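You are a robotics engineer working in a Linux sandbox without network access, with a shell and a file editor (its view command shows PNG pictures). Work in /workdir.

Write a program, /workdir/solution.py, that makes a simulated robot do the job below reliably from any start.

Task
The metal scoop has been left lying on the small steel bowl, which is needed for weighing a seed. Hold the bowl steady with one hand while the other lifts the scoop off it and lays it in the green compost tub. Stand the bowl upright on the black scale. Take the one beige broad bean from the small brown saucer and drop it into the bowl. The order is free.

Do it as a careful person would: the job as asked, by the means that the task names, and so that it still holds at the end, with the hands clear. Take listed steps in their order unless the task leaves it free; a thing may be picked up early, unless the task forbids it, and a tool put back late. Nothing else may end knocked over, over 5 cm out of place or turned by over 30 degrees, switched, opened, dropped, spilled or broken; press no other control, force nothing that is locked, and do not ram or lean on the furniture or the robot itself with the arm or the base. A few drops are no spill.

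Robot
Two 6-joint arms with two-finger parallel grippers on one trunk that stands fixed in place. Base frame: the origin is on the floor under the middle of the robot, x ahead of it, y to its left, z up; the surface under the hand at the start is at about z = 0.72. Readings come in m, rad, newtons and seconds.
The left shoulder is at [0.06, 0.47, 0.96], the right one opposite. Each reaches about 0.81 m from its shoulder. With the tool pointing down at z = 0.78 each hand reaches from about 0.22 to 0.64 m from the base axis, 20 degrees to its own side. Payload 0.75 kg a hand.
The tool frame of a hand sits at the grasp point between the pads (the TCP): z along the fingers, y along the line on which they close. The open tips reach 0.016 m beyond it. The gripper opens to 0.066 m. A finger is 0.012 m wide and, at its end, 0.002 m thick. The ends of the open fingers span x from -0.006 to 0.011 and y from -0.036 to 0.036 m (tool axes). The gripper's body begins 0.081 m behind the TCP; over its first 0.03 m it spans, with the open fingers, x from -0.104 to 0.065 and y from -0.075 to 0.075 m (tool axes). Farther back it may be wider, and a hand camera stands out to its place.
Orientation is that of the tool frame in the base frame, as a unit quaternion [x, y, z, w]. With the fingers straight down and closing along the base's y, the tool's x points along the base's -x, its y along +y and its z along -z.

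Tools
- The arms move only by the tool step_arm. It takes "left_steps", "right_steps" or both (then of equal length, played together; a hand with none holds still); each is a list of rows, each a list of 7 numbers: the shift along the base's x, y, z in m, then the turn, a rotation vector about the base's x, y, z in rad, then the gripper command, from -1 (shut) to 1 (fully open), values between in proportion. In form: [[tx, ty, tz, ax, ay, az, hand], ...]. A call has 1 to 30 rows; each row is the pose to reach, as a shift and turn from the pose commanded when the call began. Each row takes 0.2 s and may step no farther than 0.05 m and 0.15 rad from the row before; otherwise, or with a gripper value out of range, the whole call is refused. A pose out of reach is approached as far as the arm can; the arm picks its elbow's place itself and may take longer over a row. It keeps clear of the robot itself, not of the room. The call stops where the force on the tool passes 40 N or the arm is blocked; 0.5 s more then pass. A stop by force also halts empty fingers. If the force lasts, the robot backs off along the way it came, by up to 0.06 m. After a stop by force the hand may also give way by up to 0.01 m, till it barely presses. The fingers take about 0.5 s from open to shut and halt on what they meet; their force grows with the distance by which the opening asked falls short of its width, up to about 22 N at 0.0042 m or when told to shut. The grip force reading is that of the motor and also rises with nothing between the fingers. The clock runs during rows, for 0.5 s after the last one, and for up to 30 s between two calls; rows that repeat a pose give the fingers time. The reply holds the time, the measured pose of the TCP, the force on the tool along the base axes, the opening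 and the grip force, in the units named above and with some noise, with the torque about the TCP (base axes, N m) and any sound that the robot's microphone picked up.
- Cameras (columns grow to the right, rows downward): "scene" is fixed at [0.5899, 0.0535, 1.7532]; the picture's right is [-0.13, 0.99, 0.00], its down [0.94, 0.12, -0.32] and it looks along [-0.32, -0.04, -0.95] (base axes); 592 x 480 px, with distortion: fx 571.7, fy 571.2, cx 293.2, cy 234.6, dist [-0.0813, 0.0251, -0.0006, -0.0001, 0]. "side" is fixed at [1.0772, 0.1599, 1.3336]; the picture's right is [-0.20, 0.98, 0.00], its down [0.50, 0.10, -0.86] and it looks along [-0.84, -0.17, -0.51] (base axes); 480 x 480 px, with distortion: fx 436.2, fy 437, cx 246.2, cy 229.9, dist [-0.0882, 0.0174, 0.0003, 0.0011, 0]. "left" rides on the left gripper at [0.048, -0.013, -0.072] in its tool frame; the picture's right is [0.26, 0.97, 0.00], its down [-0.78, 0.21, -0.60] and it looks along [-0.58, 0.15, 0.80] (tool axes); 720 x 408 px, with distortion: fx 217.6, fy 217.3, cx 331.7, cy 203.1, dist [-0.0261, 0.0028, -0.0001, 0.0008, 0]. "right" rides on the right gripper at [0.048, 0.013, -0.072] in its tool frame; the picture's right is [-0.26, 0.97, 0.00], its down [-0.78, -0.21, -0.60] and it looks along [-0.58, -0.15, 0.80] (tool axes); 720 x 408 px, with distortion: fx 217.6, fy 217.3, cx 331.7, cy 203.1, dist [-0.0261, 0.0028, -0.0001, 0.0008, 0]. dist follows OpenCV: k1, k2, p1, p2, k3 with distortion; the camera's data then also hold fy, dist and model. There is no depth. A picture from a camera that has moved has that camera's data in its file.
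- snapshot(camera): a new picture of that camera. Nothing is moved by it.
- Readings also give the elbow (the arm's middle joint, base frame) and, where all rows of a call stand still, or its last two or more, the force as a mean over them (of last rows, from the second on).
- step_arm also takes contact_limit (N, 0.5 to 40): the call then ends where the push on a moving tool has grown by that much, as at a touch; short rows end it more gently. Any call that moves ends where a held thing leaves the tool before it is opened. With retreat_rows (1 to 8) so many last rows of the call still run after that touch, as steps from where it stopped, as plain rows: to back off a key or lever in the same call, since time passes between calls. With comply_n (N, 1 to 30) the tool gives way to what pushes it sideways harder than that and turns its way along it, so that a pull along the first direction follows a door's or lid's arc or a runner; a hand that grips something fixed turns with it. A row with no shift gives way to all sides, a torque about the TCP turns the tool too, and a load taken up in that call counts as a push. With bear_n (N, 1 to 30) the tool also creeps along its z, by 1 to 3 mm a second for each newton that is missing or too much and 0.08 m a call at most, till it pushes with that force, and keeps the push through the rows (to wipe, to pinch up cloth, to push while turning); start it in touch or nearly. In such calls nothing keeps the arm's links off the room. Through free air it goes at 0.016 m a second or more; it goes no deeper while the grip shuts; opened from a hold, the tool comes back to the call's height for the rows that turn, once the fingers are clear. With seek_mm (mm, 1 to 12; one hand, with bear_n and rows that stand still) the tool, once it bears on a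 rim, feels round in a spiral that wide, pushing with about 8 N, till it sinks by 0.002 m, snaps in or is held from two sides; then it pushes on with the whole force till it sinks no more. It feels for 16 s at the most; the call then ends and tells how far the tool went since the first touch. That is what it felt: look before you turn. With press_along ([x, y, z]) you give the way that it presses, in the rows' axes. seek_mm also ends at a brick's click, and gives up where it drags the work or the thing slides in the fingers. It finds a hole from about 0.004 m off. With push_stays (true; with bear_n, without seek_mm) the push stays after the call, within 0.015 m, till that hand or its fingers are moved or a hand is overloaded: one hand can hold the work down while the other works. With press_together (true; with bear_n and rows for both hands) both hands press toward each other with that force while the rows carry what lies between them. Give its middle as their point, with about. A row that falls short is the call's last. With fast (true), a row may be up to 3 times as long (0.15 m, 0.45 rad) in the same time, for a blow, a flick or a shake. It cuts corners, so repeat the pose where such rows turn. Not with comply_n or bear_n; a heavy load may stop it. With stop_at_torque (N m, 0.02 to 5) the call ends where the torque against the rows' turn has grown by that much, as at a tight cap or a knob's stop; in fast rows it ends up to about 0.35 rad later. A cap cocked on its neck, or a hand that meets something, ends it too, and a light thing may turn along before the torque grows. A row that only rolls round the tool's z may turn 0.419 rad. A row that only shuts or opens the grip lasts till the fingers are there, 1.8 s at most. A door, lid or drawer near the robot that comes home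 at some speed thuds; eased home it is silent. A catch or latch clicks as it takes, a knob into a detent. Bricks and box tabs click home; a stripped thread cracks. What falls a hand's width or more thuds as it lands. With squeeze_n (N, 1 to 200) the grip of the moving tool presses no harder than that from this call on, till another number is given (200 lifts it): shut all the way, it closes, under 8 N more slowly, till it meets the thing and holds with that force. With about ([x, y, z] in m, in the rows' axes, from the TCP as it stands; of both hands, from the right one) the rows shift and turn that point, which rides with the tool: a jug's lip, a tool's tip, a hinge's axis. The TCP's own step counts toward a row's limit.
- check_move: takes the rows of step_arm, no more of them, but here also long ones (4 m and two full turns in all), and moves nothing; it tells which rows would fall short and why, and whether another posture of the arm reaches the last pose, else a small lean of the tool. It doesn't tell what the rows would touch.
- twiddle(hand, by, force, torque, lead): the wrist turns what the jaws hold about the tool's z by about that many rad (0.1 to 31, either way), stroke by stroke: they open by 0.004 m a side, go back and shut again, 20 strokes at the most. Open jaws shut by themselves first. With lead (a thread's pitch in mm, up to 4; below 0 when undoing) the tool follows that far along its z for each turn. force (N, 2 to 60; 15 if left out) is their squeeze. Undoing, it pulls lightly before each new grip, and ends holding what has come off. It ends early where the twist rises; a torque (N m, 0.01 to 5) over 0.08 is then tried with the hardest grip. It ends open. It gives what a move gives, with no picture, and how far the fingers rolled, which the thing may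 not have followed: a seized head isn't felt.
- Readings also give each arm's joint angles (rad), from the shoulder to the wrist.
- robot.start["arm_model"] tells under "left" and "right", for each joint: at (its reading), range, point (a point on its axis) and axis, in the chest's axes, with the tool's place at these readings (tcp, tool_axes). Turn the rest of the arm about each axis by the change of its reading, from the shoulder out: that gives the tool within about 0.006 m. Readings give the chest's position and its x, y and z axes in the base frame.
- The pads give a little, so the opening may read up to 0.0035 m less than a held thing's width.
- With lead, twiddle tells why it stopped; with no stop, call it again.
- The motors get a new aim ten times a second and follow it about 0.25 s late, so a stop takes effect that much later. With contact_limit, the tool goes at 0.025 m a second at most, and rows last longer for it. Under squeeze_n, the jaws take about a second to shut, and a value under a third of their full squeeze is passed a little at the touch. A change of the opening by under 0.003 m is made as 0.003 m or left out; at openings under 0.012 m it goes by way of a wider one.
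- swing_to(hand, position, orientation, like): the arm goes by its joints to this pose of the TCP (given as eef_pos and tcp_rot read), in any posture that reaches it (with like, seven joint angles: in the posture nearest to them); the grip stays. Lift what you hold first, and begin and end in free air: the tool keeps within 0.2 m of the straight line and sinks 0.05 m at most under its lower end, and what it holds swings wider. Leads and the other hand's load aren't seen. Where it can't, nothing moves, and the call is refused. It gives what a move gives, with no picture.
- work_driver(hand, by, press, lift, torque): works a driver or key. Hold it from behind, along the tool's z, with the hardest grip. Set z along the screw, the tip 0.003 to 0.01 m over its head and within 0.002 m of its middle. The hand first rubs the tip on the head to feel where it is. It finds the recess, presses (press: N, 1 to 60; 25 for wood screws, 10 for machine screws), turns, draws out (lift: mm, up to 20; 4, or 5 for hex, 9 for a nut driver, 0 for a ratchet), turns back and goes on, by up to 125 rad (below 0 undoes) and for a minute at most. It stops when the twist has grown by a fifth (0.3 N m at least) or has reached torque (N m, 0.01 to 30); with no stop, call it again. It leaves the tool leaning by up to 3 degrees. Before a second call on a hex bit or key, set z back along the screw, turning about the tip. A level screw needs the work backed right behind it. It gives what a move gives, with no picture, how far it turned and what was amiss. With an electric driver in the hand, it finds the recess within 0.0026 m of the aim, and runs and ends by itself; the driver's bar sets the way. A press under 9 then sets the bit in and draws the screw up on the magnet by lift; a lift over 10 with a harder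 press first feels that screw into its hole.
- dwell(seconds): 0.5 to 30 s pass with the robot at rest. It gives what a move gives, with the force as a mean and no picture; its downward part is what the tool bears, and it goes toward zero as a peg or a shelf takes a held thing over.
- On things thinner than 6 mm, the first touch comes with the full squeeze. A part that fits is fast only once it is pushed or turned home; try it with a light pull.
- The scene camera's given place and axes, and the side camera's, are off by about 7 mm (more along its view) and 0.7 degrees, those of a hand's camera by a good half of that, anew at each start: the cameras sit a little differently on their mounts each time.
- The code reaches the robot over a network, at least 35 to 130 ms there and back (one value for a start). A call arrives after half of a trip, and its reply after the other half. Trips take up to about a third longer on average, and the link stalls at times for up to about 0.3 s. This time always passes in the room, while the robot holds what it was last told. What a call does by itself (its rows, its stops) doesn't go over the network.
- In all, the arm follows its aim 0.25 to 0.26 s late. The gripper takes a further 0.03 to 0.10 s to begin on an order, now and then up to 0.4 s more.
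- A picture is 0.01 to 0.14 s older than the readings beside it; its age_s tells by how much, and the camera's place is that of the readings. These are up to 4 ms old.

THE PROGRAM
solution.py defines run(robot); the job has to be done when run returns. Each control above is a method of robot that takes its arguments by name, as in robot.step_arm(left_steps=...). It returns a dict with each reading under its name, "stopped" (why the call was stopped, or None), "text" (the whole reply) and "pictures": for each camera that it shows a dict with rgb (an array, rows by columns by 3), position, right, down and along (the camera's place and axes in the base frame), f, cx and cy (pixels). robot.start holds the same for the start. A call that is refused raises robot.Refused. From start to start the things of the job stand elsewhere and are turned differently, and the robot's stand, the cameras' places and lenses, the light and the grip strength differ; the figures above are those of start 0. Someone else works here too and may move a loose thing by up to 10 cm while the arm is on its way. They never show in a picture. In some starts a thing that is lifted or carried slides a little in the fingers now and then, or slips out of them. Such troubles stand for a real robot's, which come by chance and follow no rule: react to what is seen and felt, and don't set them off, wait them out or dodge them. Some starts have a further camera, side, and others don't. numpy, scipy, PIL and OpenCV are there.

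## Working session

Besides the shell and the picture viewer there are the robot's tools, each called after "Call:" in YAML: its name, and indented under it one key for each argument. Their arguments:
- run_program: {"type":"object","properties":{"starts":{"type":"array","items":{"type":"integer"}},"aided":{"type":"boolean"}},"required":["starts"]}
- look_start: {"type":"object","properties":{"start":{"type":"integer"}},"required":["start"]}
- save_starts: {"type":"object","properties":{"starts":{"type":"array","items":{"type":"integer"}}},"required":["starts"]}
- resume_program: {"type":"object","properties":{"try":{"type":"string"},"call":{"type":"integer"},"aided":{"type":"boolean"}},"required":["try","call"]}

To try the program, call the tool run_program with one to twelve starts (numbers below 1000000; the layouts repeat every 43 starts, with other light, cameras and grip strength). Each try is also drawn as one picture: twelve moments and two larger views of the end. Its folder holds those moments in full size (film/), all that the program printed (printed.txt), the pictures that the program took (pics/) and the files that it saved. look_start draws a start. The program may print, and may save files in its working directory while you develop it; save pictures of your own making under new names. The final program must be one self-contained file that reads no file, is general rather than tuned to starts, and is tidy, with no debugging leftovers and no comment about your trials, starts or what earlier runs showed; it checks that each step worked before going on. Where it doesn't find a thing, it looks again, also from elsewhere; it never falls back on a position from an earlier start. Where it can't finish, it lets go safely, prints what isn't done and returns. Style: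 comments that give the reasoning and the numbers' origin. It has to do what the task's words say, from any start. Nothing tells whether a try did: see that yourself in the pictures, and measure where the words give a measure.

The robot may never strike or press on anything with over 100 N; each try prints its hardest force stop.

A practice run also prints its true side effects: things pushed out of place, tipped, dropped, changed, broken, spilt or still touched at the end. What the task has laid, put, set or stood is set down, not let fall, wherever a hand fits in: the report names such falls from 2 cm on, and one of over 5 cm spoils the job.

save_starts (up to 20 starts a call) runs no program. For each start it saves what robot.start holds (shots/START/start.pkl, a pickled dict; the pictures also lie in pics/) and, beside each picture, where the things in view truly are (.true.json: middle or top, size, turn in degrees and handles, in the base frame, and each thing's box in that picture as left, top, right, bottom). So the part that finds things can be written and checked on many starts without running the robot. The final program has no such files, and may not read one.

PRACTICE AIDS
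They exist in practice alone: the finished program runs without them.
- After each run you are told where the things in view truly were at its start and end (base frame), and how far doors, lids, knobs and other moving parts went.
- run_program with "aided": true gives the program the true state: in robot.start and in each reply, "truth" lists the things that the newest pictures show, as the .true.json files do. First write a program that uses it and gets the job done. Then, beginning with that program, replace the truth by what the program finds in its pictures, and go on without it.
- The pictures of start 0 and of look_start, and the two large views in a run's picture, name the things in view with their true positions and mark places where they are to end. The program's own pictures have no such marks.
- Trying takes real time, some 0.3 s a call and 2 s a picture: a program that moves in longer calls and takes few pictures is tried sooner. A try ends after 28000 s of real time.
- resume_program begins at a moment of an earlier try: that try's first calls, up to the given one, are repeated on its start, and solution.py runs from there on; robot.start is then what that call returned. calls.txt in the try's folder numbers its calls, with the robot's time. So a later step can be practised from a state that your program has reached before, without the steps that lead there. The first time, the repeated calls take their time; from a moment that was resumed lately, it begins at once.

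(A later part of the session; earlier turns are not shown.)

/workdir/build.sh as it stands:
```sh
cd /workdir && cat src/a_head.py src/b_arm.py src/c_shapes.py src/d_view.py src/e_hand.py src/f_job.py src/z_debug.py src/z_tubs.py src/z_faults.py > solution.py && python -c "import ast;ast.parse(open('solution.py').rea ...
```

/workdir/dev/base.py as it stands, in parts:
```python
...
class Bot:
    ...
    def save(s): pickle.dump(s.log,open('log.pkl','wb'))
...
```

Call:
run_program:
  starts: [9030,9031,9032,9033,9034,9035,9036,9037]

```text
start 9030: the program ran to its end; ended at 275 s after 159 calls; force stops 0; side effects: none; picture: runs/031_start9030/film.png
truly, at the start (base frame, m): weighing dish middle [0.455, 0.0, 0.743], turned -90.0 degrees; compost scoop middle [0.455, -0.01, 0.778], turned -89.0 degrees; compost tub middle [0.35, 0.289, 0.765], turned -176.0 degrees; seed scale pan top [0.443, -0.25, 0.738], turned -90.0 degrees; broad bean seed middle [0.33, -0.1, 0.727], turned -90.0 degrees; seed scale middle [0.425, -0.25, 0.729], turned -90.0 degrees; seed scale tare button middle [0.339, -0.305, 0.739], slid to -0.0 (shut 0.0, open 0.002); bean saucer middle [0.33, -0.1, 0.73], turned -90.0 degrees; wire card holder middle [0.687, -0.33, 0.983], turned -90.0 degrees; tansy leaves middle [0.715, -0.141, 0.844], turned to 0.1 degrees (shut 0.0, open 75.0); tansy leaves middle [0.675, -0.02, 0.842], turned to 0.3 degrees (shut 0.0, open 75.0); tansy leaves middle [0.69, 0.032, 0.844], turned to -0.0 degrees (shut 0.0, open 75.0); comfrey leaves middle [0.671, 0.266, 0.861], turned to 0.0 degrees (shut 0.0, open 75.0); tansy leaves middle [0.716, -0.089, 0.831], turned to 0.0 degrees (shut 0.0, open 75.0); comfrey leaves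 middle [0.666, 0.311, 0.871], turned to 0.2 degrees (shut 0.0, open 75.0); tansy plant middle [0.718, -0.119, 0.766], turned -86.0 degrees
truly, at the end (base frame, m): weighing dish middle [0.449, -0.247, 0.761], turned -135.0 degrees; compost scoop middle [0.354, 0.29, 0.761], turned -153.0 degrees; compost tub middle [0.35, 0.289, 0.765], turned -176.0 degrees; seed scale pan top [0.443, -0.25, 0.738], turned -90.0 degrees; broad bean seed middle [0.454, -0.25, 0.745], turned -92.0 degrees; seed scale tare button middle [0.339, -0.305, 0.739], slid to -0.0 (shut 0.0, open 0.002); seed scale middle [0.425, -0.25, 0.729], turned -90.0 degrees; comfrey leaves middle [0.657, 0.41, 0.88], turned to 0.6 degrees (shut 0.0, open 75.0); wire card holder middle [0.687, -0.33, 0.983], turned -90.0 degrees; bean saucer middle [0.329, -0.099, 0.73], turned -90.0 degrees; comfrey leaves middle [0.666, 0.311, 0.871], turned to 0.2 degrees (shut 0.0, open 75.0); comfrey leaves middle [0.671, 0.266, 0.861], turned to 0.0 degrees (shut 0.0, open 75.0); comfrey leaves middle [0.691, 0.385, 0.872], turned to -0.3 degrees (shut 0.0, open 75.0)
truly, parts that move: seed scale tare button slides from 0 (shut) to 2 (open) mm: -0 at the start, -0 to -0 on the way, -0 at the end; tansy leaves turns from 0 (shut) to 75 (open) degrees: 0.1 at the start, 0 to 0.1 on the way, 0 at the end; tansy leaves turns from 0 (shut) to 75 (open) degrees: 0.3 at the start, -0 to 0.3 on the way, 0.3 at the end; comfrey leaves turns from 0 (shut) to 75 (open) degrees: 0 at the start, 0 to 0.2 on the way, 0 at the end; comfrey leaves turns from 0 (shut) to 75 (open) degrees: 0.6 at the start, -0.3 to 0.6 on the way, -0.3 at the end; tagetes leaves turns from 0 (shut) to 75 (open) degrees: 0.1 at the start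, 0.1 to 0.1 on the way, 0.1 at the end; comfrey leaves turns from 0 (shut) to 75 (open) degrees: 0 at the start, 0 to 0.6 on the way, 0.6 at the end; tansy leaves turns from 0 (shut) to 75 (open) degrees: 0.3 at the start, 0.3 to 0.3 on the way, 0.3 at the end
Done.

start 9031: the program ran to its end; ended at 103 s after 54 calls; force stops 0; side effects: none; picture: runs/031_start9031/film.png
truly, at the start (base frame, m): weighing dish middle [0.455, 0.05, 0.743], turned -90.0 degrees; compost scoop middle [0.455, 0.041, 0.778], turned -89.0 degrees; compost tub middle [0.407, 0.356, 0.765], turned -1.0 degrees; seed scale pan top [0.443, -0.2, 0.738], turned -90.0 degrees; broad bean seed middle [0.33, -0.05, 0.727], turned -90.0 degrees; bean saucer middle [0.33, -0.05, 0.73], turned -90.0 degrees; seed scale tare button middle [0.339, -0.255, 0.739], slid to -0.0 (shut 0.0, open 0.002); seed scale middle [0.425, -0.2, 0.729], turned -90.0 degrees; wire card holder middle [0.687, -0.28, 0.983], turned -90.0 degrees; tansy leaves middle [0.675, 0.03, 0.842], turned to 0.3 degrees (shut 0.0, open 75.0); tansy leaves middle [0.69, 0.082, 0.844], turned to -0.0 degrees (shut 0.0, open 75.0); comfrey leaves middle [0.671, 0.316, 0.861], turned to 0.0 degrees (shut 0.0, open 75.0); tansy leaves middle [0.715, -0.091, 0.844], turned to 0.1 degrees (shut 0.0, open 75.0); comfrey leaves middle [0.666, 0.361, 0.871], turned to 0.2 degrees (shut 0.0, open 75.0); tansy leaves middle [0.716, -0.039, 0.831], turned to 0.0 degrees (shut 0.0, open 75.0); tansy plant middle [0.688, 0.057, 0.766], turned -93.0 degrees
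truly, at the end (base frame, m): weighing dish middle [0.453, 0.051, 0.743], turned -89.0 degrees; compost scoop middle [0.46, 0.041, 0.779], turned -91.0 degrees; compost tub middle [0.407, 0.356, 0.765], turned -1.0 degrees; seed scale pan top [0.443, -0.2, 0.738], turned -90.0 degrees; broad bean seed middle [0.33, -0.05, 0.727], turned -90.0 degrees; seed scale tare button middle [0.339, -0.255, 0.739], slid to -0.0 (shut 0.0, open 0.002); seed scale middle [0.425, -0.2, 0.729], turned -90.0 degrees; comfrey leaves middle [0.666, 0.361, 0.871], turned to 0.2 degrees (shut 0.0, open 75.0); comfrey leaves middle [0.657, 0.46, 0.88], turned to 0.6 degrees (shut 0.0, open 75.0); wire card holder middle [0.687, -0.28, 0.983], turned -90.0 degrees; comfrey leaves middle [0.671, 0.316, 0.861], turned to 0.0 degrees (shut 0.0, open 75.0); comfrey leaves middle [0.691, 0.435, 0.872], turned to -0.3 degrees (shut 0.0, open 75.0)
truly, parts that move: seed scale tare button slides from 0 (shut) to 2 (open) mm: -0 at the start, -0 to -0 on the way, -0 at the end; tansy leaves turns from 0 (shut) to 75 (open) degrees: 0.3 at the start, -0 to 0.3 on the way, -0 at the end; comfrey leaves turns from 0 (shut) to 75 (open) degrees: 0 at the start, 0 to 0.2 on the way, 0 at the end; tansy leaves turns from 0 (shut) to 75 (open) degrees: 0.1 at the start, 0 to 0.1 on the way, 0.1 at the end; comfrey leaves turns from 0 (shut) to 75 (open) degrees: 0.6 at the start, -0.3 to 0.6 on the way, -0.3 at the end; comfrey leaves turns from 0 (shut) to 75 (open) degrees: 0.1 at the start, 0.1 to 0.1 on the way, 0.1 at the end; tagetes leaves turns from 0 (shut) to 75 (open) degrees: 0.1 at the start, 0.1 to 0.1 on the way, 0.1 at the end; comfrey leaves turns from 0 (shut) to 75 (open) degrees: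 0 at the start, 0 to 0 on the way, 0 at the end
move_scoop: the bowl with the scoop is not where it was
move_scoop: the bowl with the scoop is not where it was
move_scoop: the bowl with the scoop is not where it was
move_scoop: the bowl with the scoop is not where it was
Not done: scoop laid in the tub; bowl stood on the scale; bean dropped into the bowl

start 9032: the program ran to its end; ended at 256 s after 147 calls; force stops 0; side effects: none; picture: runs/031_start9032/film.png
truly, at the start (base frame, m): weighing dish middle [0.405, 0.0, 0.743], turned -90.0 degrees; compost scoop middle [0.405, -0.01, 0.778], turned -89.0 degrees; compost tub middle [0.337, 0.293, 0.765], turned -158.0 degrees; seed scale pan top [0.393, -0.25, 0.738], turned -90.0 degrees; broad bean seed middle [0.28, -0.1, 0.727], turned -90.0 degrees; bean saucer middle [0.28, -0.1, 0.73], turned -90.0 degrees; seed scale middle [0.375, -0.25, 0.729], turned -90.0 degrees; seed scale tare button middle [0.289, -0.305, 0.739], slid to -0.0 (shut 0.0, open 0.002); comfrey leaves middle [0.621, 0.266, 0.861], turned to 0.0 degrees (shut 0.0, open 75.0); tansy leaves middle [0.625, -0.02, 0.842], turned to 0.3 degrees (shut 0.0, open 75.0); comfrey leaves middle [0.616, 0.311, 0.871], turned to 0.2 degrees (shut 0.0, open 75.0); tansy leaves middle [0.64, 0.032, 0.844], turned to -0.0 degrees (shut 0.0, open 75.0); tansy leaves middle [0.665, -0.141, 0.844], turned to 0.1 degrees (shut 0.0, open 75.0); wire card holder middle [0.637, -0.33, 0.983], turned -90.0 degrees; tansy leaves middle [0.666, -0.089, 0.831], turned to 0.0 degrees (shut 0.0, open 75.0); comfrey leaves middle [0.607, 0.41, 0.88], turned to 0.6 degrees (shut 0.0, open 75.0)
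truly, at the end (base frame, m): weighing dish middle [0.4, -0.25, 0.761], turned -140.0 degrees; compost scoop middle [0.342, 0.305, 0.762], turned -131.0 degrees; compost tub middle [0.337, 0.293, 0.765], turned -158.0 degrees; seed scale pan top [0.393, -0.25, 0.738], turned -90.0 degrees; broad bean seed middle [0.4, -0.255, 0.745], turned -97.0 degrees; seed scale tare button middle [0.289, -0.305, 0.739], slid to -0.0 (shut 0.0, open 0.002); seed scale middle [0.375, -0.25, 0.729], turned -90.0 degrees; comfrey leaves middle [0.607, 0.41, 0.88], turned to 0.6 degrees (shut 0.0, open 75.0); wire card holder middle [0.637, -0.33, 0.983], turned -90.0 degrees; comfrey leaves middle [0.616, 0.311, 0.871], turned to 0.2 degrees (shut 0.0, open 75.0); comfrey leaves middle [0.621, 0.266, 0.861], turned to 0.0 degrees (shut 0.0, open 75.0); comfrey leaves middle [0.641, 0.385, 0.872], turned to -0.3 degrees (shut 0.0, open 75.0); bean saucer middle [0.279, -0.1, 0.73], turned -90.0 degrees; tagetes leaves middle [0.669, -0.439, 0.882], turned to 0.1 degrees (shut 0.0, open 75.0); comfrey plant middle [0.622, 0.284, 0.769], turned -93.0 degrees; comfrey plant middle [0.63, 0.402, 0.769], turned -87.0 degrees
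truly, parts that move: seed scale tare button slides from 0 (shut) to 2 (open) mm: -0 at the start, -0 to -0 on the way, -0 at the end; comfrey leaves turns from 0 (shut) to 75 (open) degrees: 0 at the start, 0 to 0.2 on the way, 0 at the end; tansy leaves turns from 0 (shut) to 75 (open) degrees: 0.3 at the start, -0 to 0.3 on the way, 0.3 at the end; tansy leaves turns from 0 (shut) to 75 (open) degrees: 0.1 at the start, 0 to 0.1 on the way, 0 at the end; comfrey leaves turns from 0 (shut) to 75 (open) degrees: 0.6 at the start, -0.3 to 0.6 on the way, -0.3 at the end; tagetes leaves turns from 0 (shut) to 75 (open) degrees: 0.1 at the start, 0.1 to 0.1 on the way, 0.1 at the end; tansy leaves turns from 0 (shut) to 75 (open) degrees: 0.3 at the start, 0.3 to 0.3 on the way, 0.3 at the end; comfrey leaves turns from 0 (shut) to 75 (open) degrees: 0 at the start, 0 to 0.6 on the way, 0.6 at the end
Done.

start 9033: the program ran to its end; ended at 252 s after 141 calls; force stops 0; side effects: none; picture: runs/031_start9033/film.png
truly, at the start (base frame, m): weighing dish middle [0.405, 0.05, 0.743], turned -90.0 degrees; compost scoop middle [0.405, 0.041, 0.778], turned -89.0 degrees; compost tub middle [0.361, 0.384, 0.765], turned 102.0 degrees; seed scale pan top [0.393, -0.2, 0.738], turned -90.0 degrees; broad bean seed middle [0.28, -0.05, 0.727], turned -90.0 degrees; seed scale middle [0.375, -0.2, 0.729], turned -90.0 degrees; bean saucer middle [0.28, -0.05, 0.73], turned -90.0 degrees; seed scale tare button middle [0.289, -0.255, 0.739], slid to -0.0 (shut 0.0, open 0.002); comfrey leaves middle [0.621, 0.316, 0.861], turned to 0.0 degrees (shut 0.0, open 75.0); comfrey leaves middle [0.616, 0.361, 0.871], turned to 0.2 degrees (shut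 0.0, open 75.0); wire card holder middle [0.637, -0.28, 0.983], turned -90.0 degrees; tansy leaves middle [0.64, 0.083, 0.844], turned to -0.0 degrees (shut 0.0, open 75.0); tansy leaves middle [0.625, 0.03, 0.842], turned to 0.3 degrees (shut 0.0, open 75.0); tansy leaves middle [0.665, -0.091, 0.844], turned to 0.1 degrees (shut 0.0, open 75.0); comfrey leaves middle [0.607, 0.46, 0.88], turned to 0.6 degrees (shut 0.0, open 75.0); tansy leaves middle [0.666, -0.038, 0.831], turned to 0.0 degrees (shut 0.0, open 75.0)
truly, at the end (base frame, m): weighing dish middle [0.394, -0.202, 0.761], turned -136.0 degrees; compost scoop middle [0.351, 0.392, 0.76], turned -111.0 degrees; compost tub middle [0.361, 0.384, 0.765], turned 102.0 degrees; seed scale pan top [0.393, -0.2, 0.738], turned -90.0 degrees; broad bean seed middle [0.392, -0.206, 0.745], turned -93.0 degrees; seed scale tare button middle [0.289, -0.255, 0.739], slid to -0.0 (shut 0.0, open 0.002); seed scale middle [0.375, -0.2, 0.729], turned -90.0 degrees; comfrey leaves middle [0.616, 0.361, 0.871], turned to 0.2 degrees (shut 0.0, open 75.0); wire card holder middle [0.637, -0.28, 0.983], turned -90.0 degrees; comfrey leaves middle [0.607, 0.46, 0.88], turned to 0.6 degrees (shut 0.0, open 75.0); comfrey leaves middle [0.621, 0.316, 0.861], turned to 0.0 degrees (shut 0.0, open 75.0); comfrey leaves middle [0.641, 0.436, 0.872], turned to -0.3 degrees (shut 0.0, open 75.0); tagetes leaves middle [0.669, -0.389, 0.882], turned to 0.1 degrees (shut 0.0, open 75.0); tagetes leaves middle [0.665, -0.486, 0.88], turned to -0.0 degrees (shut 0.0, open 75.0); comfrey plant middle [0.622, 0.334, 0.769], turned -93.0 degrees; bean saucer middle [0.279, -0.049, 0.73], turned -90.0 degrees
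truly, parts that move: seed scale tare button slides from 0 (shut) to 2 (open) mm: -0 at the start, -0 to -0 on the way, -0 at the end; comfrey leaves turns from 0 (shut) to 75 (open) degrees: 0 at the start, 0 to 0.2 on the way, 0 at the end; tansy leaves turns from 0 (shut) to 75 (open) degrees: -0 at the start, -0 to 0.3 on the way, 0.3 at the end; tansy leaves turns from 0 (shut) to 75 (open) degrees: 0.1 at the start, 0 to 0.1 on the way, 0 at the end; comfrey leaves turns from 0 (shut) to 75 (open) degrees: 0.6 at the start, -0.3 to 0.6 on the way, -0.3 at the end; tagetes leaves turns from 0 (shut) to 75 (open) degrees: 0.1 at the start, 0.1 to 0.1 on the way, 0.1 at the end; tagetes leaves turns from 0 (shut) to 75 (open) degrees: -0 at the start, -0 to -0 on the way, -0 at the end; tagetes leaves turns from 0 (shut) to 75 (open) degrees: 0.1 at the start, 0.1 to 0.1 on the way, 0.1 at the end
move_bowl: the right arm was stopped: stopped in row 8 (right hand): the held thing left the tool; the commanded pose is now the measured one
Done.

start 9034: the program ran to its end; ended at 278 s after 159 calls; force stops 0; side effects: none; picture: runs/031_start9034/film.png
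truly, at the start (base frame, m): weighing dish middle [0.455, -0.05, 0.743], turned -90.0 degrees; compost scoop middle [0.455, -0.06, 0.778], turned -89.0 degrees; compost tub middle [0.358, 0.307, 0.765], turned -178.0 degrees; seed scale pan top [0.443, -0.3, 0.738], turned -90.0 degrees; broad bean seed middle [0.33, -0.15, 0.727], turned -90.0 degrees; seed scale tare button middle [0.339, -0.355, 0.739], slid to -0.0 (shut 0.0, open 0.002); seed scale middle [0.425, -0.3, 0.729], turned -90.0 degrees; bean saucer middle [0.33, -0.15, 0.73], turned -90.0 degrees; wire card holder middle [0.687, -0.38, 0.983], turned -90.0 degrees; comfrey leaves middle [0.671, 0.216, 0.861], turned to 0.0 degrees (shut 0.0, open 75.0); comfrey leaves middle [0.666, 0.261, 0.871], turned to 0.2 degrees (shut 0.0, open 75.0); tansy leaves middle [0.674, -0.07, 0.842], turned to 0.3 degrees (shut 0.0, open 75.0); tansy leaves middle [0.715, -0.191, 0.844], turned to 0.1 degrees (shut 0.0, open 75.0); tansy leaves middle [0.69, -0.018, 0.844], turned to -0.0 degrees (shut 0.0, open 75.0); tansy leaves middle [0.716, -0.139, 0.831], turned to 0.0 degrees (shut 0.0, open 75.0); comfrey leaves middle [0.657, 0.36, 0.88], turned to 0.6 degrees (shut 0.0, open 75.0)
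truly, at the end (base frame, m): weighing dish middle [0.447, -0.297, 0.761], turned -134.0 degrees; compost scoop middle [0.359, 0.293, 0.762], turned -150.0 degrees; compost tub middle [0.358, 0.307, 0.765], turned -178.0 degrees; seed scale pan top [0.443, -0.3, 0.738], turned -90.0 degrees; broad bean seed middle [0.445, -0.306, 0.745], turned -90.0 degrees; seed scale tare button middle [0.339, -0.355, 0.739], slid to -0.0 (shut 0.0, open 0.002); seed scale middle [0.425, -0.3, 0.729], turned -90.0 degrees; bean saucer middle [0.337, -0.147, 0.73], turned -90.0 degrees; comfrey leaves middle [0.657, 0.36, 0.88], turned to 0.6 degrees (shut 0.0, open 75.0); wire card holder middle [0.687, -0.38, 0.983], turned -90.0 degrees; comfrey leaves middle [0.666, 0.261, 0.871], turned to 0.2 degrees (shut 0.0, open 75.0); comfrey leaves middle [0.691, 0.335, 0.872], turned to -0.3 degrees (shut 0.0, open 75.0); comfrey leaves middle [0.671, 0.216, 0.861], turned to 0.0 degrees (shut 0.0, open 75.0)
truly, parts that move: seed scale tare button slides from 0 (shut) to 2 (open) mm: -0 at the start, -0 to -0 on the way, -0 at the end; comfrey leaves turns from 0 (shut) to 75 (open) degrees: 0 at the start, 0 to 0.2 on the way, 0 at the end; tansy leaves turns from 0 (shut) to 75 (open) degrees: 0.3 at the start, -0 to 0.3 on the way, -0 at the end; tansy leaves turns from 0 (shut) to 75 (open) degrees: 0.1 at the start, 0 to 0.1 on the way, 0 at the end; comfrey leaves turns from 0 (shut) to 75 (open) degrees: 0.6 at the start, -0.3 to 0.6 on the way, -0.3 at the end; tagetes leaves turns from 0 (shut) to 75 (open) degrees: 0.1 at the start, 0.1 to 0.1 on the way, 0.1 at the end; comfrey leaves turns from 0 (shut) to 75 (open) degrees: 0 at the start, 0 to 0.6 on the way, 0.6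 at the end; tansy leaves turns from 0 (shut) to 75 (open) degrees: 0.3 at the start, 0.3 to 0.3 on the way, 0.3 at the end
Done.

start 9035: the program ran to its end; ended at 260 s after 151 calls; force stops 0; side effects: none; picture: runs/031_start9035/film.png
truly, at the start (base frame, m): weighing dish middle [0.455, -0.05, 0.743], turned -90.0 degrees; compost scoop middle [0.455, -0.059, 0.778], turned -89.0 degrees; compost tub middle [0.334, 0.32, 0.765], turned -94.0 degrees; seed scale pan top [0.443, -0.3, 0.738], turned -90.0 degrees; broad bean seed middle [0.33, -0.15, 0.727], turned -90.0 degrees; bean saucer middle [0.33, -0.15, 0.73], turned -90.0 degrees; seed scale tare button middle [0.339, -0.355, 0.739], slid to -0.0 (shut 0.0, open 0.002); seed scale middle [0.425, -0.3, 0.729], turned -90.0 degrees
truly, at the end (base frame, m): weighing dish middle [0.448, -0.296, 0.761], turned -133.0 degrees; compost scoop middle [0.327, 0.32, 0.761], turned -128.0 degrees; compost tub middle [0.334, 0.32, 0.765], turned -94.0 degrees; seed scale pan top [0.443, -0.3, 0.738], turned -90.0 degrees; broad bean seed middle [0.449, -0.298, 0.745], turned -95.0 degrees; seed scale tare button middle [0.339, -0.355, 0.739], slid to -0.0 (shut 0.0, open 0.002); seed scale middle [0.425, -0.3, 0.729], turned -90.0 degrees; bean saucer middle [0.325, -0.149, 0.73], turned -90.0 degrees; comfrey leaves middle [0.657, 0.36, 0.88], turned to 0.6 degrees (shut 0.0, open 75.0); wire card holder middle [0.687, -0.38, 0.983], turned -90.0 degrees; comfrey leaves middle [0.666, 0.261, 0.871], turned to 0.2 degrees (shut 0.0, open 75.0); comfrey leaves middle [0.691, 0.336, 0.872], turned to -0.3 degrees (shut 0.0, open 75.0); comfrey leaves middle [0.671,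 0.216, 0.861], turned to 0.0 degrees (shut 0.0, open 75.0)
truly, parts that move: seed scale tare button slides from 0 (shut) to 2 (open) mm: -0 at the start, -0 to -0 on the way, -0 at the end; comfrey leaves turns from 0 (shut) to 75 (open) degrees: 0.6 at the start, -0.3 to 0.6 on the way, -0.3 at the end; comfrey leaves turns from 0 (shut) to 75 (open) degrees: 0.2 at the start, 0 to 0.2 on the way, 0 at the end; tansy leaves turns from 0 (shut) to 75 (open) degrees: 0.1 at the start, 0 to 0.1 on the way, 0 at the end; tagetes leaves turns from 0 (shut) to 75 (open) degrees: 0.1 at the start, 0.1 to 0.1 on the way, 0.1 at the end; tansy leaves turns from 0 (shut) to 75 (open) degrees: 0.3 at the start, -0 to 0.3 on the way, 0.3 at the end; comfrey leaves turns from 0 (shut) to 75 (open) degrees: 0 at the start, 0 to 0.6 on the way, 0.6 at the end; tansy leaves turns from 0 (shut) to 75 (open) degrees: 0.3 at the start, 0.3 to 0.3 on the way, 0.3 at the end
Done.

start 9036: the program ran to its end; ended at 259 s after 148 calls; force stops 0; side effects: none; picture: runs/031_start9036/film.png
truly, at the start (base frame, m): weighing dish middle [0.455, -0.05, 0.743], turned -90.0 degrees; compost scoop middle [0.455, -0.059, 0.778], turned -89.0 degrees; compost tub middle [0.355, 0.243, 0.765], turned 105.0 degrees; seed scale pan top [0.443, -0.3, 0.738], turned -90.0 degrees; broad bean seed middle [0.33, -0.15, 0.727], turned -90.0 degrees; bean saucer middle [0.33, -0.15, 0.73], turned -90.0 degrees; seed scale tare button middle [0.339, -0.355, 0.739], slid to -0.0 (shut 0.0, open 0.002); seed scale middle [0.425, -0.3, 0.729], turned -90.0 degrees; tansy leaves middle [0.674, -0.07, 0.842], turned to 0.3 degrees (shut 0.0, open 75.0); wire card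 holder middle [0.687, -0.38, 0.983], turned -90.0 degrees
truly, at the end (base frame, m): weighing dish middle [0.448, -0.298, 0.761], turned -140.0 degrees; compost scoop middle [0.359, 0.25, 0.761], turned -107.0 degrees; compost tub middle [0.355, 0.243, 0.765], turned 105.0 degrees; seed scale pan top [0.443, -0.3, 0.738], turned -90.0 degrees; broad bean seed middle [0.45, -0.304, 0.745], turned -101.0 degrees; seed scale tare button middle [0.339, -0.355, 0.739], slid to -0.0 (shut 0.0, open 0.002); seed scale middle [0.425, -0.3, 0.729], turned -90.0 degrees; bean saucer middle [0.334, -0.149, 0.73], turned -90.0 degrees; comfrey leaves middle [0.657, 0.36, 0.88], turned to 0.6 degrees (shut 0.0, open 75.0); wire card holder middle [0.687, -0.38, 0.983], turned -90.0 degrees; comfrey leaves middle [0.666, 0.261, 0.871], turned to 0.2 degrees (shut 0.0, open 75.0); comfrey leaves middle [0.691, 0.335, 0.872], turned to -0.3 degrees (shut 0.0, open 75.0); comfrey leaves middle [0.671, 0.216, 0.861], turned to 0.0 degrees (shut 0.0, open 75.0)
truly, parts that move: seed scale tare button slides from 0 (shut) to 2 (open) mm: -0 at the start, -0 to -0 on the way, -0 at the end; tansy leaves turns from 0 (shut) to 75 (open) degrees: 0.3 at the start, 0.3 to 0.3 on the way, 0.3 at the end; comfrey leaves turns from 0 (shut) to 75 (open) degrees: 0.6 at the start, -0.3 to 0.6 on the way, -0.3 at the end; comfrey leaves turns from 0 (shut) to 75 (open) degrees: 0.2 at the start, 0 to 0.2 on the way, 0 at the end; tansy leaves turns from 0 (shut) to 75 (open) degrees: 0.1 at the start, 0 to 0.1 on the way, 0 at the end; tansy leaves turns from 0 (shut) to 75 (open) degrees: 0.3 at the start, -0 to 0.3 on the way, 0.3 at the end; tagetes leaves turns from 0 (shut) to 75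 (open) degrees: 0.1 at the start, 0.1 to 0.1 on the way, 0.1 at the end; comfrey leaves turns from 0 (shut) to 75 (open) degrees: 0.6 at the start, 0 to 0.6 on the way, 0.6 at the end
Done.

start 9037: the program ran to its end; ended at 285 s after 151 calls; force stops 0; side effects: none; picture: runs/031_start9037/film.png
truly, at the start (base frame, m): weighing dish middle [0.405, 0.0, 0.743], turned -90.0 degrees; compost scoop middle [0.405, -0.01, 0.778], turned -89.0 degrees; compost tub middle [0.384, 0.264, 0.765], turned 87.0 degrees; seed scale pan top [0.393, -0.25, 0.738], turned -90.0 degrees; broad bean seed middle [0.28, -0.1, 0.727], turned -90.0 degrees; bean saucer middle [0.28, -0.1, 0.73], turned -90.0 degrees; seed scale middle [0.375, -0.25, 0.729], turned -90.0 degrees; seed scale tare button middle [0.289, -0.305, 0.739], slid to -0.0 (shut 0.0, open 0.002); tansy leaves middle [0.64, 0.032, 0.844], turned to -0.0 degrees (shut 0.0, open 75.0); comfrey leaves middle [0.621, 0.266, 0.861], turned to 0.0 degrees (shut 0.0, open 75.0); tansy leaves middle [0.625, -0.02, 0.842], turned to 0.3 degrees (shut 0.0, open 75.0); comfrey leaves middle [0.616, 0.311, 0.871], turned to 0.2 degrees (shut 0.0, open 75.0); wire card holder middle [0.637, -0.33, 0.983], turned -90.0 degrees; tansy leaves middle [0.665, -0.141, 0.844], turned to 0.1 degrees (shut 0.0, open 75.0); tansy plant middle [0.638, 0.007, 0.766], turned -93.0 degrees; tansy leaves middle [0.666, -0.089, 0.831], turned to 0.0 degrees (shut 0.0, open 75.0)
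truly, at the end (base frame, m): weighing dish middle [0.398, -0.248, 0.761], turned -72.0 degrees; compost scoop middle [0.378, 0.27, 0.762], turned -130.0 degrees; compost tub middle [0.384, 0.264, 0.765], turned 87.0 degrees; seed scale pan top [0.393, -0.25, 0.738], turned -90.0 degrees; broad bean seed middle [0.396, -0.255, 0.745], turned -74.0 degrees; seed scale tare button middle [0.289, -0.305, 0.739], slid to -0.0 (shut 0.0, open 0.002); seed scale middle [0.375, -0.25, 0.729], turned -90.0 degrees; comfrey leaves middle [0.607, 0.41, 0.88], turned to 0.6 degrees (shut 0.0, open 75.0); wire card holder middle [0.637, -0.33, 0.983], turned -90.0 degrees; comfrey leaves middle [0.616, 0.311, 0.871], turned to 0.2 degrees (shut 0.0, open 75.0); comfrey leaves middle [0.621, 0.266, 0.861], turned to 0.0 degrees (shut 0.0, open 75.0); comfrey leaves middle [0.641, 0.385, 0.872], turned to -0.3 degrees (shut 0.0, open 75.0); bean saucer middle [0.285, -0.1, 0.73], turned -90.0 degrees; tagetes leaves middle [0.669, -0.439, 0.882], turned to 0.1 degrees (shut 0.0, open 75.0); comfrey plant middle [0.622, 0.284, 0.769], turned -93.0 degrees; comfrey plant middle [0.63, 0.402, 0.769], turned -87.0 degrees
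truly, parts that move: seed scale tare button slides from 0 (shut) to 2 (open) mm: -0 at the start, -0 to -0 on the way, -0 at the end; tansy leaves turns from 0 (shut) to 75 (open) degrees: -0 at the start, -0 to 0.3 on the way, 0.3 at the end; comfrey leaves turns from 0 (shut) to 75 (open) degrees: 0 at the start, 0 to 0.2 on the way, 0 at the end; tansy leaves turns from 0 (shut) to 75 (open) degrees: 0.1 at the start, 0 to 0.1 on the way, 0 at the end; comfrey leaves turns from 0 (shut) to 75 (open) degrees: 0.6 at the start, -0.3 to 0.6 on the way, -0.3 at the end; tagetes leaves turns from 0 (shut) to 75 (open) degrees: 0.1 at the start, 0.1 to 0.1 on the way, 0.1 at the end; tansy leaves turns from 0 (shut) to 75 (open) degrees: 0.1 at the start, 0.1 to 0.1 on the way, 0.1 at the end; tansy leaves turns from 0 (shut) to 75 (open) degrees: 0.3 at the start, 0.3 to 0.3 on the way, 0.3 at the end
move_bowl: the right arm was stopped: stopped in row 12 (right hand): the held thing left the tool; the commanded pose is now the measured one
Done.
```

```bash
cd /workdir && cat runs/031_start9031/calls.txt | tr '\n' ';'; echo; ls runs/031_start9031/pics | grep png | tr '\n' ' '; python - <<'E'
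from PIL import Image, ImageDraw
import glob,os
fs=sorted(glob.glob('runs/031_start9031/pics/*_left.png'))[2:]
W=Image.new('RGB',(1440,408*((len(fs)+1)//2)))
for i,n in enumerate(fs):
    im=Image.open(n).convert('RGB'); ImageDraw.Draw(im).text((5,5),os.path.basename(n),fill=(255,255,0)); W.paste(im,((i%2)*720,(i//2)*408))
W.save('/tmp/v.png')
E
```

```text
1 2.6 s step_arm;2 5.2 s step_arm;3 5.3 s snapshot;4 8.2 s step_arm;5 8.4 s snapshot;6 11.3 s step_arm;7 11.4 s snapshot;8 12.6 s snapshot;9 13.7 s snapshot;10 16.8 s step_arm;11 16.9 s snapshot;12 20.5 s step_arm;13 20.6 s snapshot;14 24.6 s step_arm;15 24.7 s snapshot;16 26.3 s check_move;17 32.5 s step_arm;18 32.6 s snapshot;19 36.5 s step_arm;20 36.7 s snapshot;21 40.7 s step_arm;22 40.8 s snapshot;23 43.6 s step_arm;24 44.6 s step_arm;25 45.6 s step_arm;26 46.7 s step_arm;27 47.7 s step_arm;28 49.7 s step_arm;29 55.5 s step_arm;30 55.7 s snapshot;31 59.1 s step_arm;32 59.2 s snapshot;33 61.5 s step_arm;34 63.3 s step_arm;35 65.3 s step_arm;36 66.6 s step_arm;37 67.4 s step_arm;38 69.8 s step_arm;39 69.9 s snapshot;40 72.0 s step_arm;41 73.9 s step_arm;42 74.7 s step_arm;43 75.9 s step_arm;44 76.0 s snapshot;45 78.2 s step_arm;46 80.0 s step_arm;47 80.8 s step_arm;48 82.2 s step_arm;49 82.3 s snapshot;50 90.1 s step_arm;51 92.1 s step_arm;52 94.2 s step_arm;53 96.2 s step_arm;54 102.7 s step_arm;
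000_left.png 000_right.png 000_scene.png 000_side.png 004_scene.png 006_left.png 009_scene.png 010_side.png 011_scene.png 013_right.png 016_scene.png 018_right.png 023_right.png 025_right.png 028_right.png 038_left.png 040_left.png 049_left.png 055_left.png 061_left.png 
```

View /tmp/v.png

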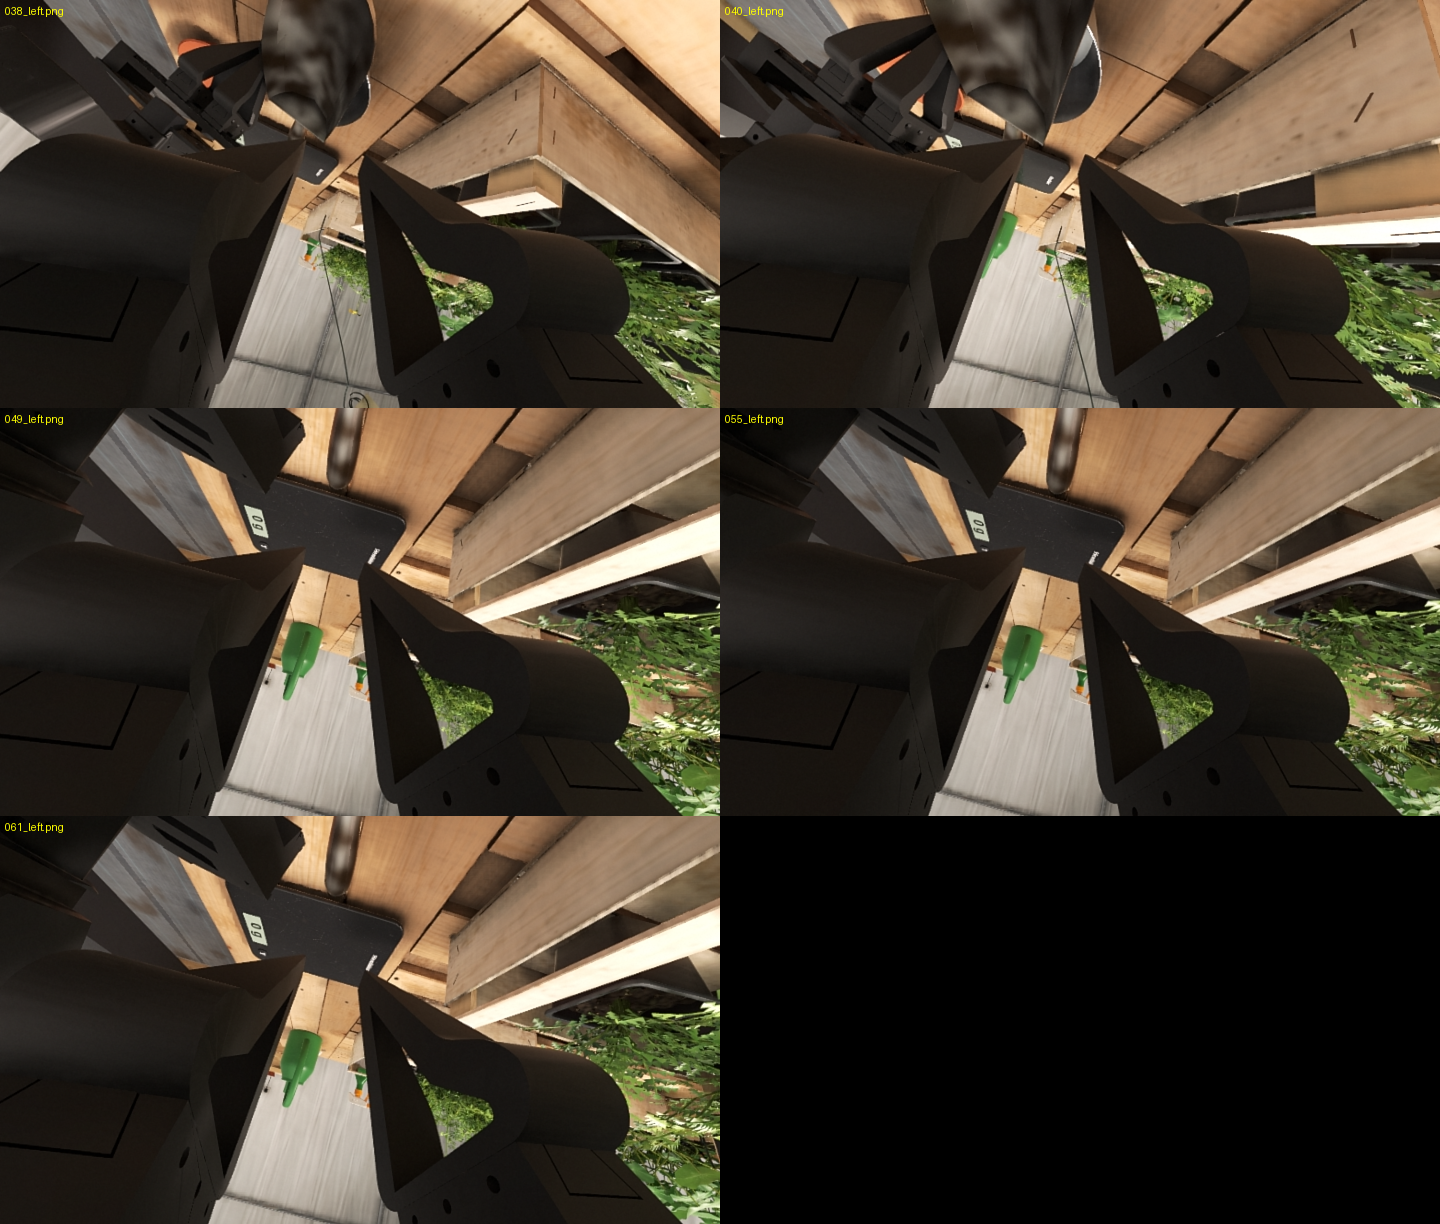

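```bash
cd /workdir && sh build.sh
```

```text
 1686 10745 86532 solution.py
```

Call:
run_program:
  starts: [9031]
  aided: true

```text
start 9031: the program ran to its end; ended at 266 s after 174 calls; force stops 0; side effects: none; picture: runs/032_start9031/film.png
truly, at the start (base frame, m): weighing dish middle [0.455, 0.05, 0.743], turned -90.0 degrees; compost scoop middle [0.455, 0.041, 0.778], turned -89.0 degrees; compost tub middle [0.407, 0.356, 0.765], turned -1.0 degrees; seed scale pan top [0.443, -0.2, 0.738], turned -90.0 degrees; broad bean seed middle [0.33, -0.05, 0.727], turned -90.0 degrees; bean saucer middle [0.33, -0.05, 0.73], turned -90.0 degrees; seed scale tare button middle [0.339, -0.255, 0.739], slid to -0.0 (shut 0.0, open 0.002); seed scale middle [0.425, -0.2, 0.729], turned -90.0 degrees; wire card holder middle [0.687, -0.28, 0.983], turned -90.0 degrees; tansy leaves middle [0.675, 0.03, 0.842], turned to 0.3 degrees (shut 0.0, open 75.0); tansy leaves middle [0.69, 0.082, 0.844], turned to -0.0 degrees (shut 0.0, open 75.0); comfrey leaves middle [0.671, 0.316, 0.861], turned to 0.0 degrees (shut 0.0, open 75.0); tansy leaves middle [0.715, -0.091, 0.844], turned to 0.1 degrees (shut 0.0, open 75.0); comfrey leaves middle [0.666, 0.361, 0.871], turned to 0.2 degrees (shut 0.0, open 75.0); tansy leaves middle [0.716, -0.039, 0.831], turned to 0.0 degrees (shut 0.0, open 75.0); tansy plant middle [0.688, 0.057, 0.766], turned -93.0 degrees
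truly, at the end (base frame, m): weighing dish middle [0.447, -0.2, 0.761], turned -140.0 degrees; compost scoop middle [0.406, 0.344, 0.762], turned -155.0 degrees; compost tub middle [0.407, 0.356, 0.765], turned -1.0 degrees; seed scale pan top [0.443, -0.2, 0.738], turned -90.0 degrees; broad bean seed middle [0.448, -0.203, 0.745], turned -81.0 degrees; seed scale tare button middle [0.339, -0.255, 0.739], slid to -0.0 (shut 0.0, open 0.002); seed scale middle [0.425, -0.2, 0.729], turned -90.0 degrees; comfrey leaves middle [0.666, 0.361, 0.871], turned to 0.2 degrees (shut 0.0, open 75.0); comfrey leaves middle [0.657, 0.46, 0.88], turned to 0.6 degrees (shut 0.0, open 75.0); wire card holder middle [0.687, -0.28, 0.983], turned -90.0 degrees; comfrey leaves middle [0.671, 0.316, 0.861], turned to 0.0 degrees (shut 0.0, open 75.0); comfrey leaves middle [0.691, 0.435, 0.872], turned to -0.3 degrees (shut 0.0, open 75.0); bean saucer middle [0.336, -0.048, 0.73], turned -90.0 degrees
truly, parts that move: seed scale tare button slides from 0 (shut) to 2 (open) mm: -0 at the start, -0 to -0 on the way, -0 at the end; tansy leaves turns from 0 (shut) to 75 (open) degrees: 0.3 at the start, -0 to 0.3 on the way, -0 at the end; comfrey leaves turns from 0 (shut) to 75 (open) degrees: 0 at the start, 0 to 0.2 on the way, 0 at the end; tansy leaves turns from 0 (shut) to 75 (open) degrees: 0.1 at the start, 0 to 0.1 on the way, 0 at the end; comfrey leaves turns from 0 (shut) to 75 (open) degrees: 0.6 at the start, -0.3 to 0.6 on the way, -0.3 at the end; comfrey leaves turns from 0 (shut) to 75 (open) degrees: 0.1 at the start, 0.1 to 0.1 on the way, 0.1 at the end; tagetes leaves turns from 0 (shut) to 75 (open) degrees: 0.1 at the start, 0.1 to 0.1 on the way, 0.1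 at the end; comfrey leaves turns from 0 (shut) to 75 (open) degrees: 0 at the start, 0 to 0.2 on the way, 0.2 at the end
Done.
```

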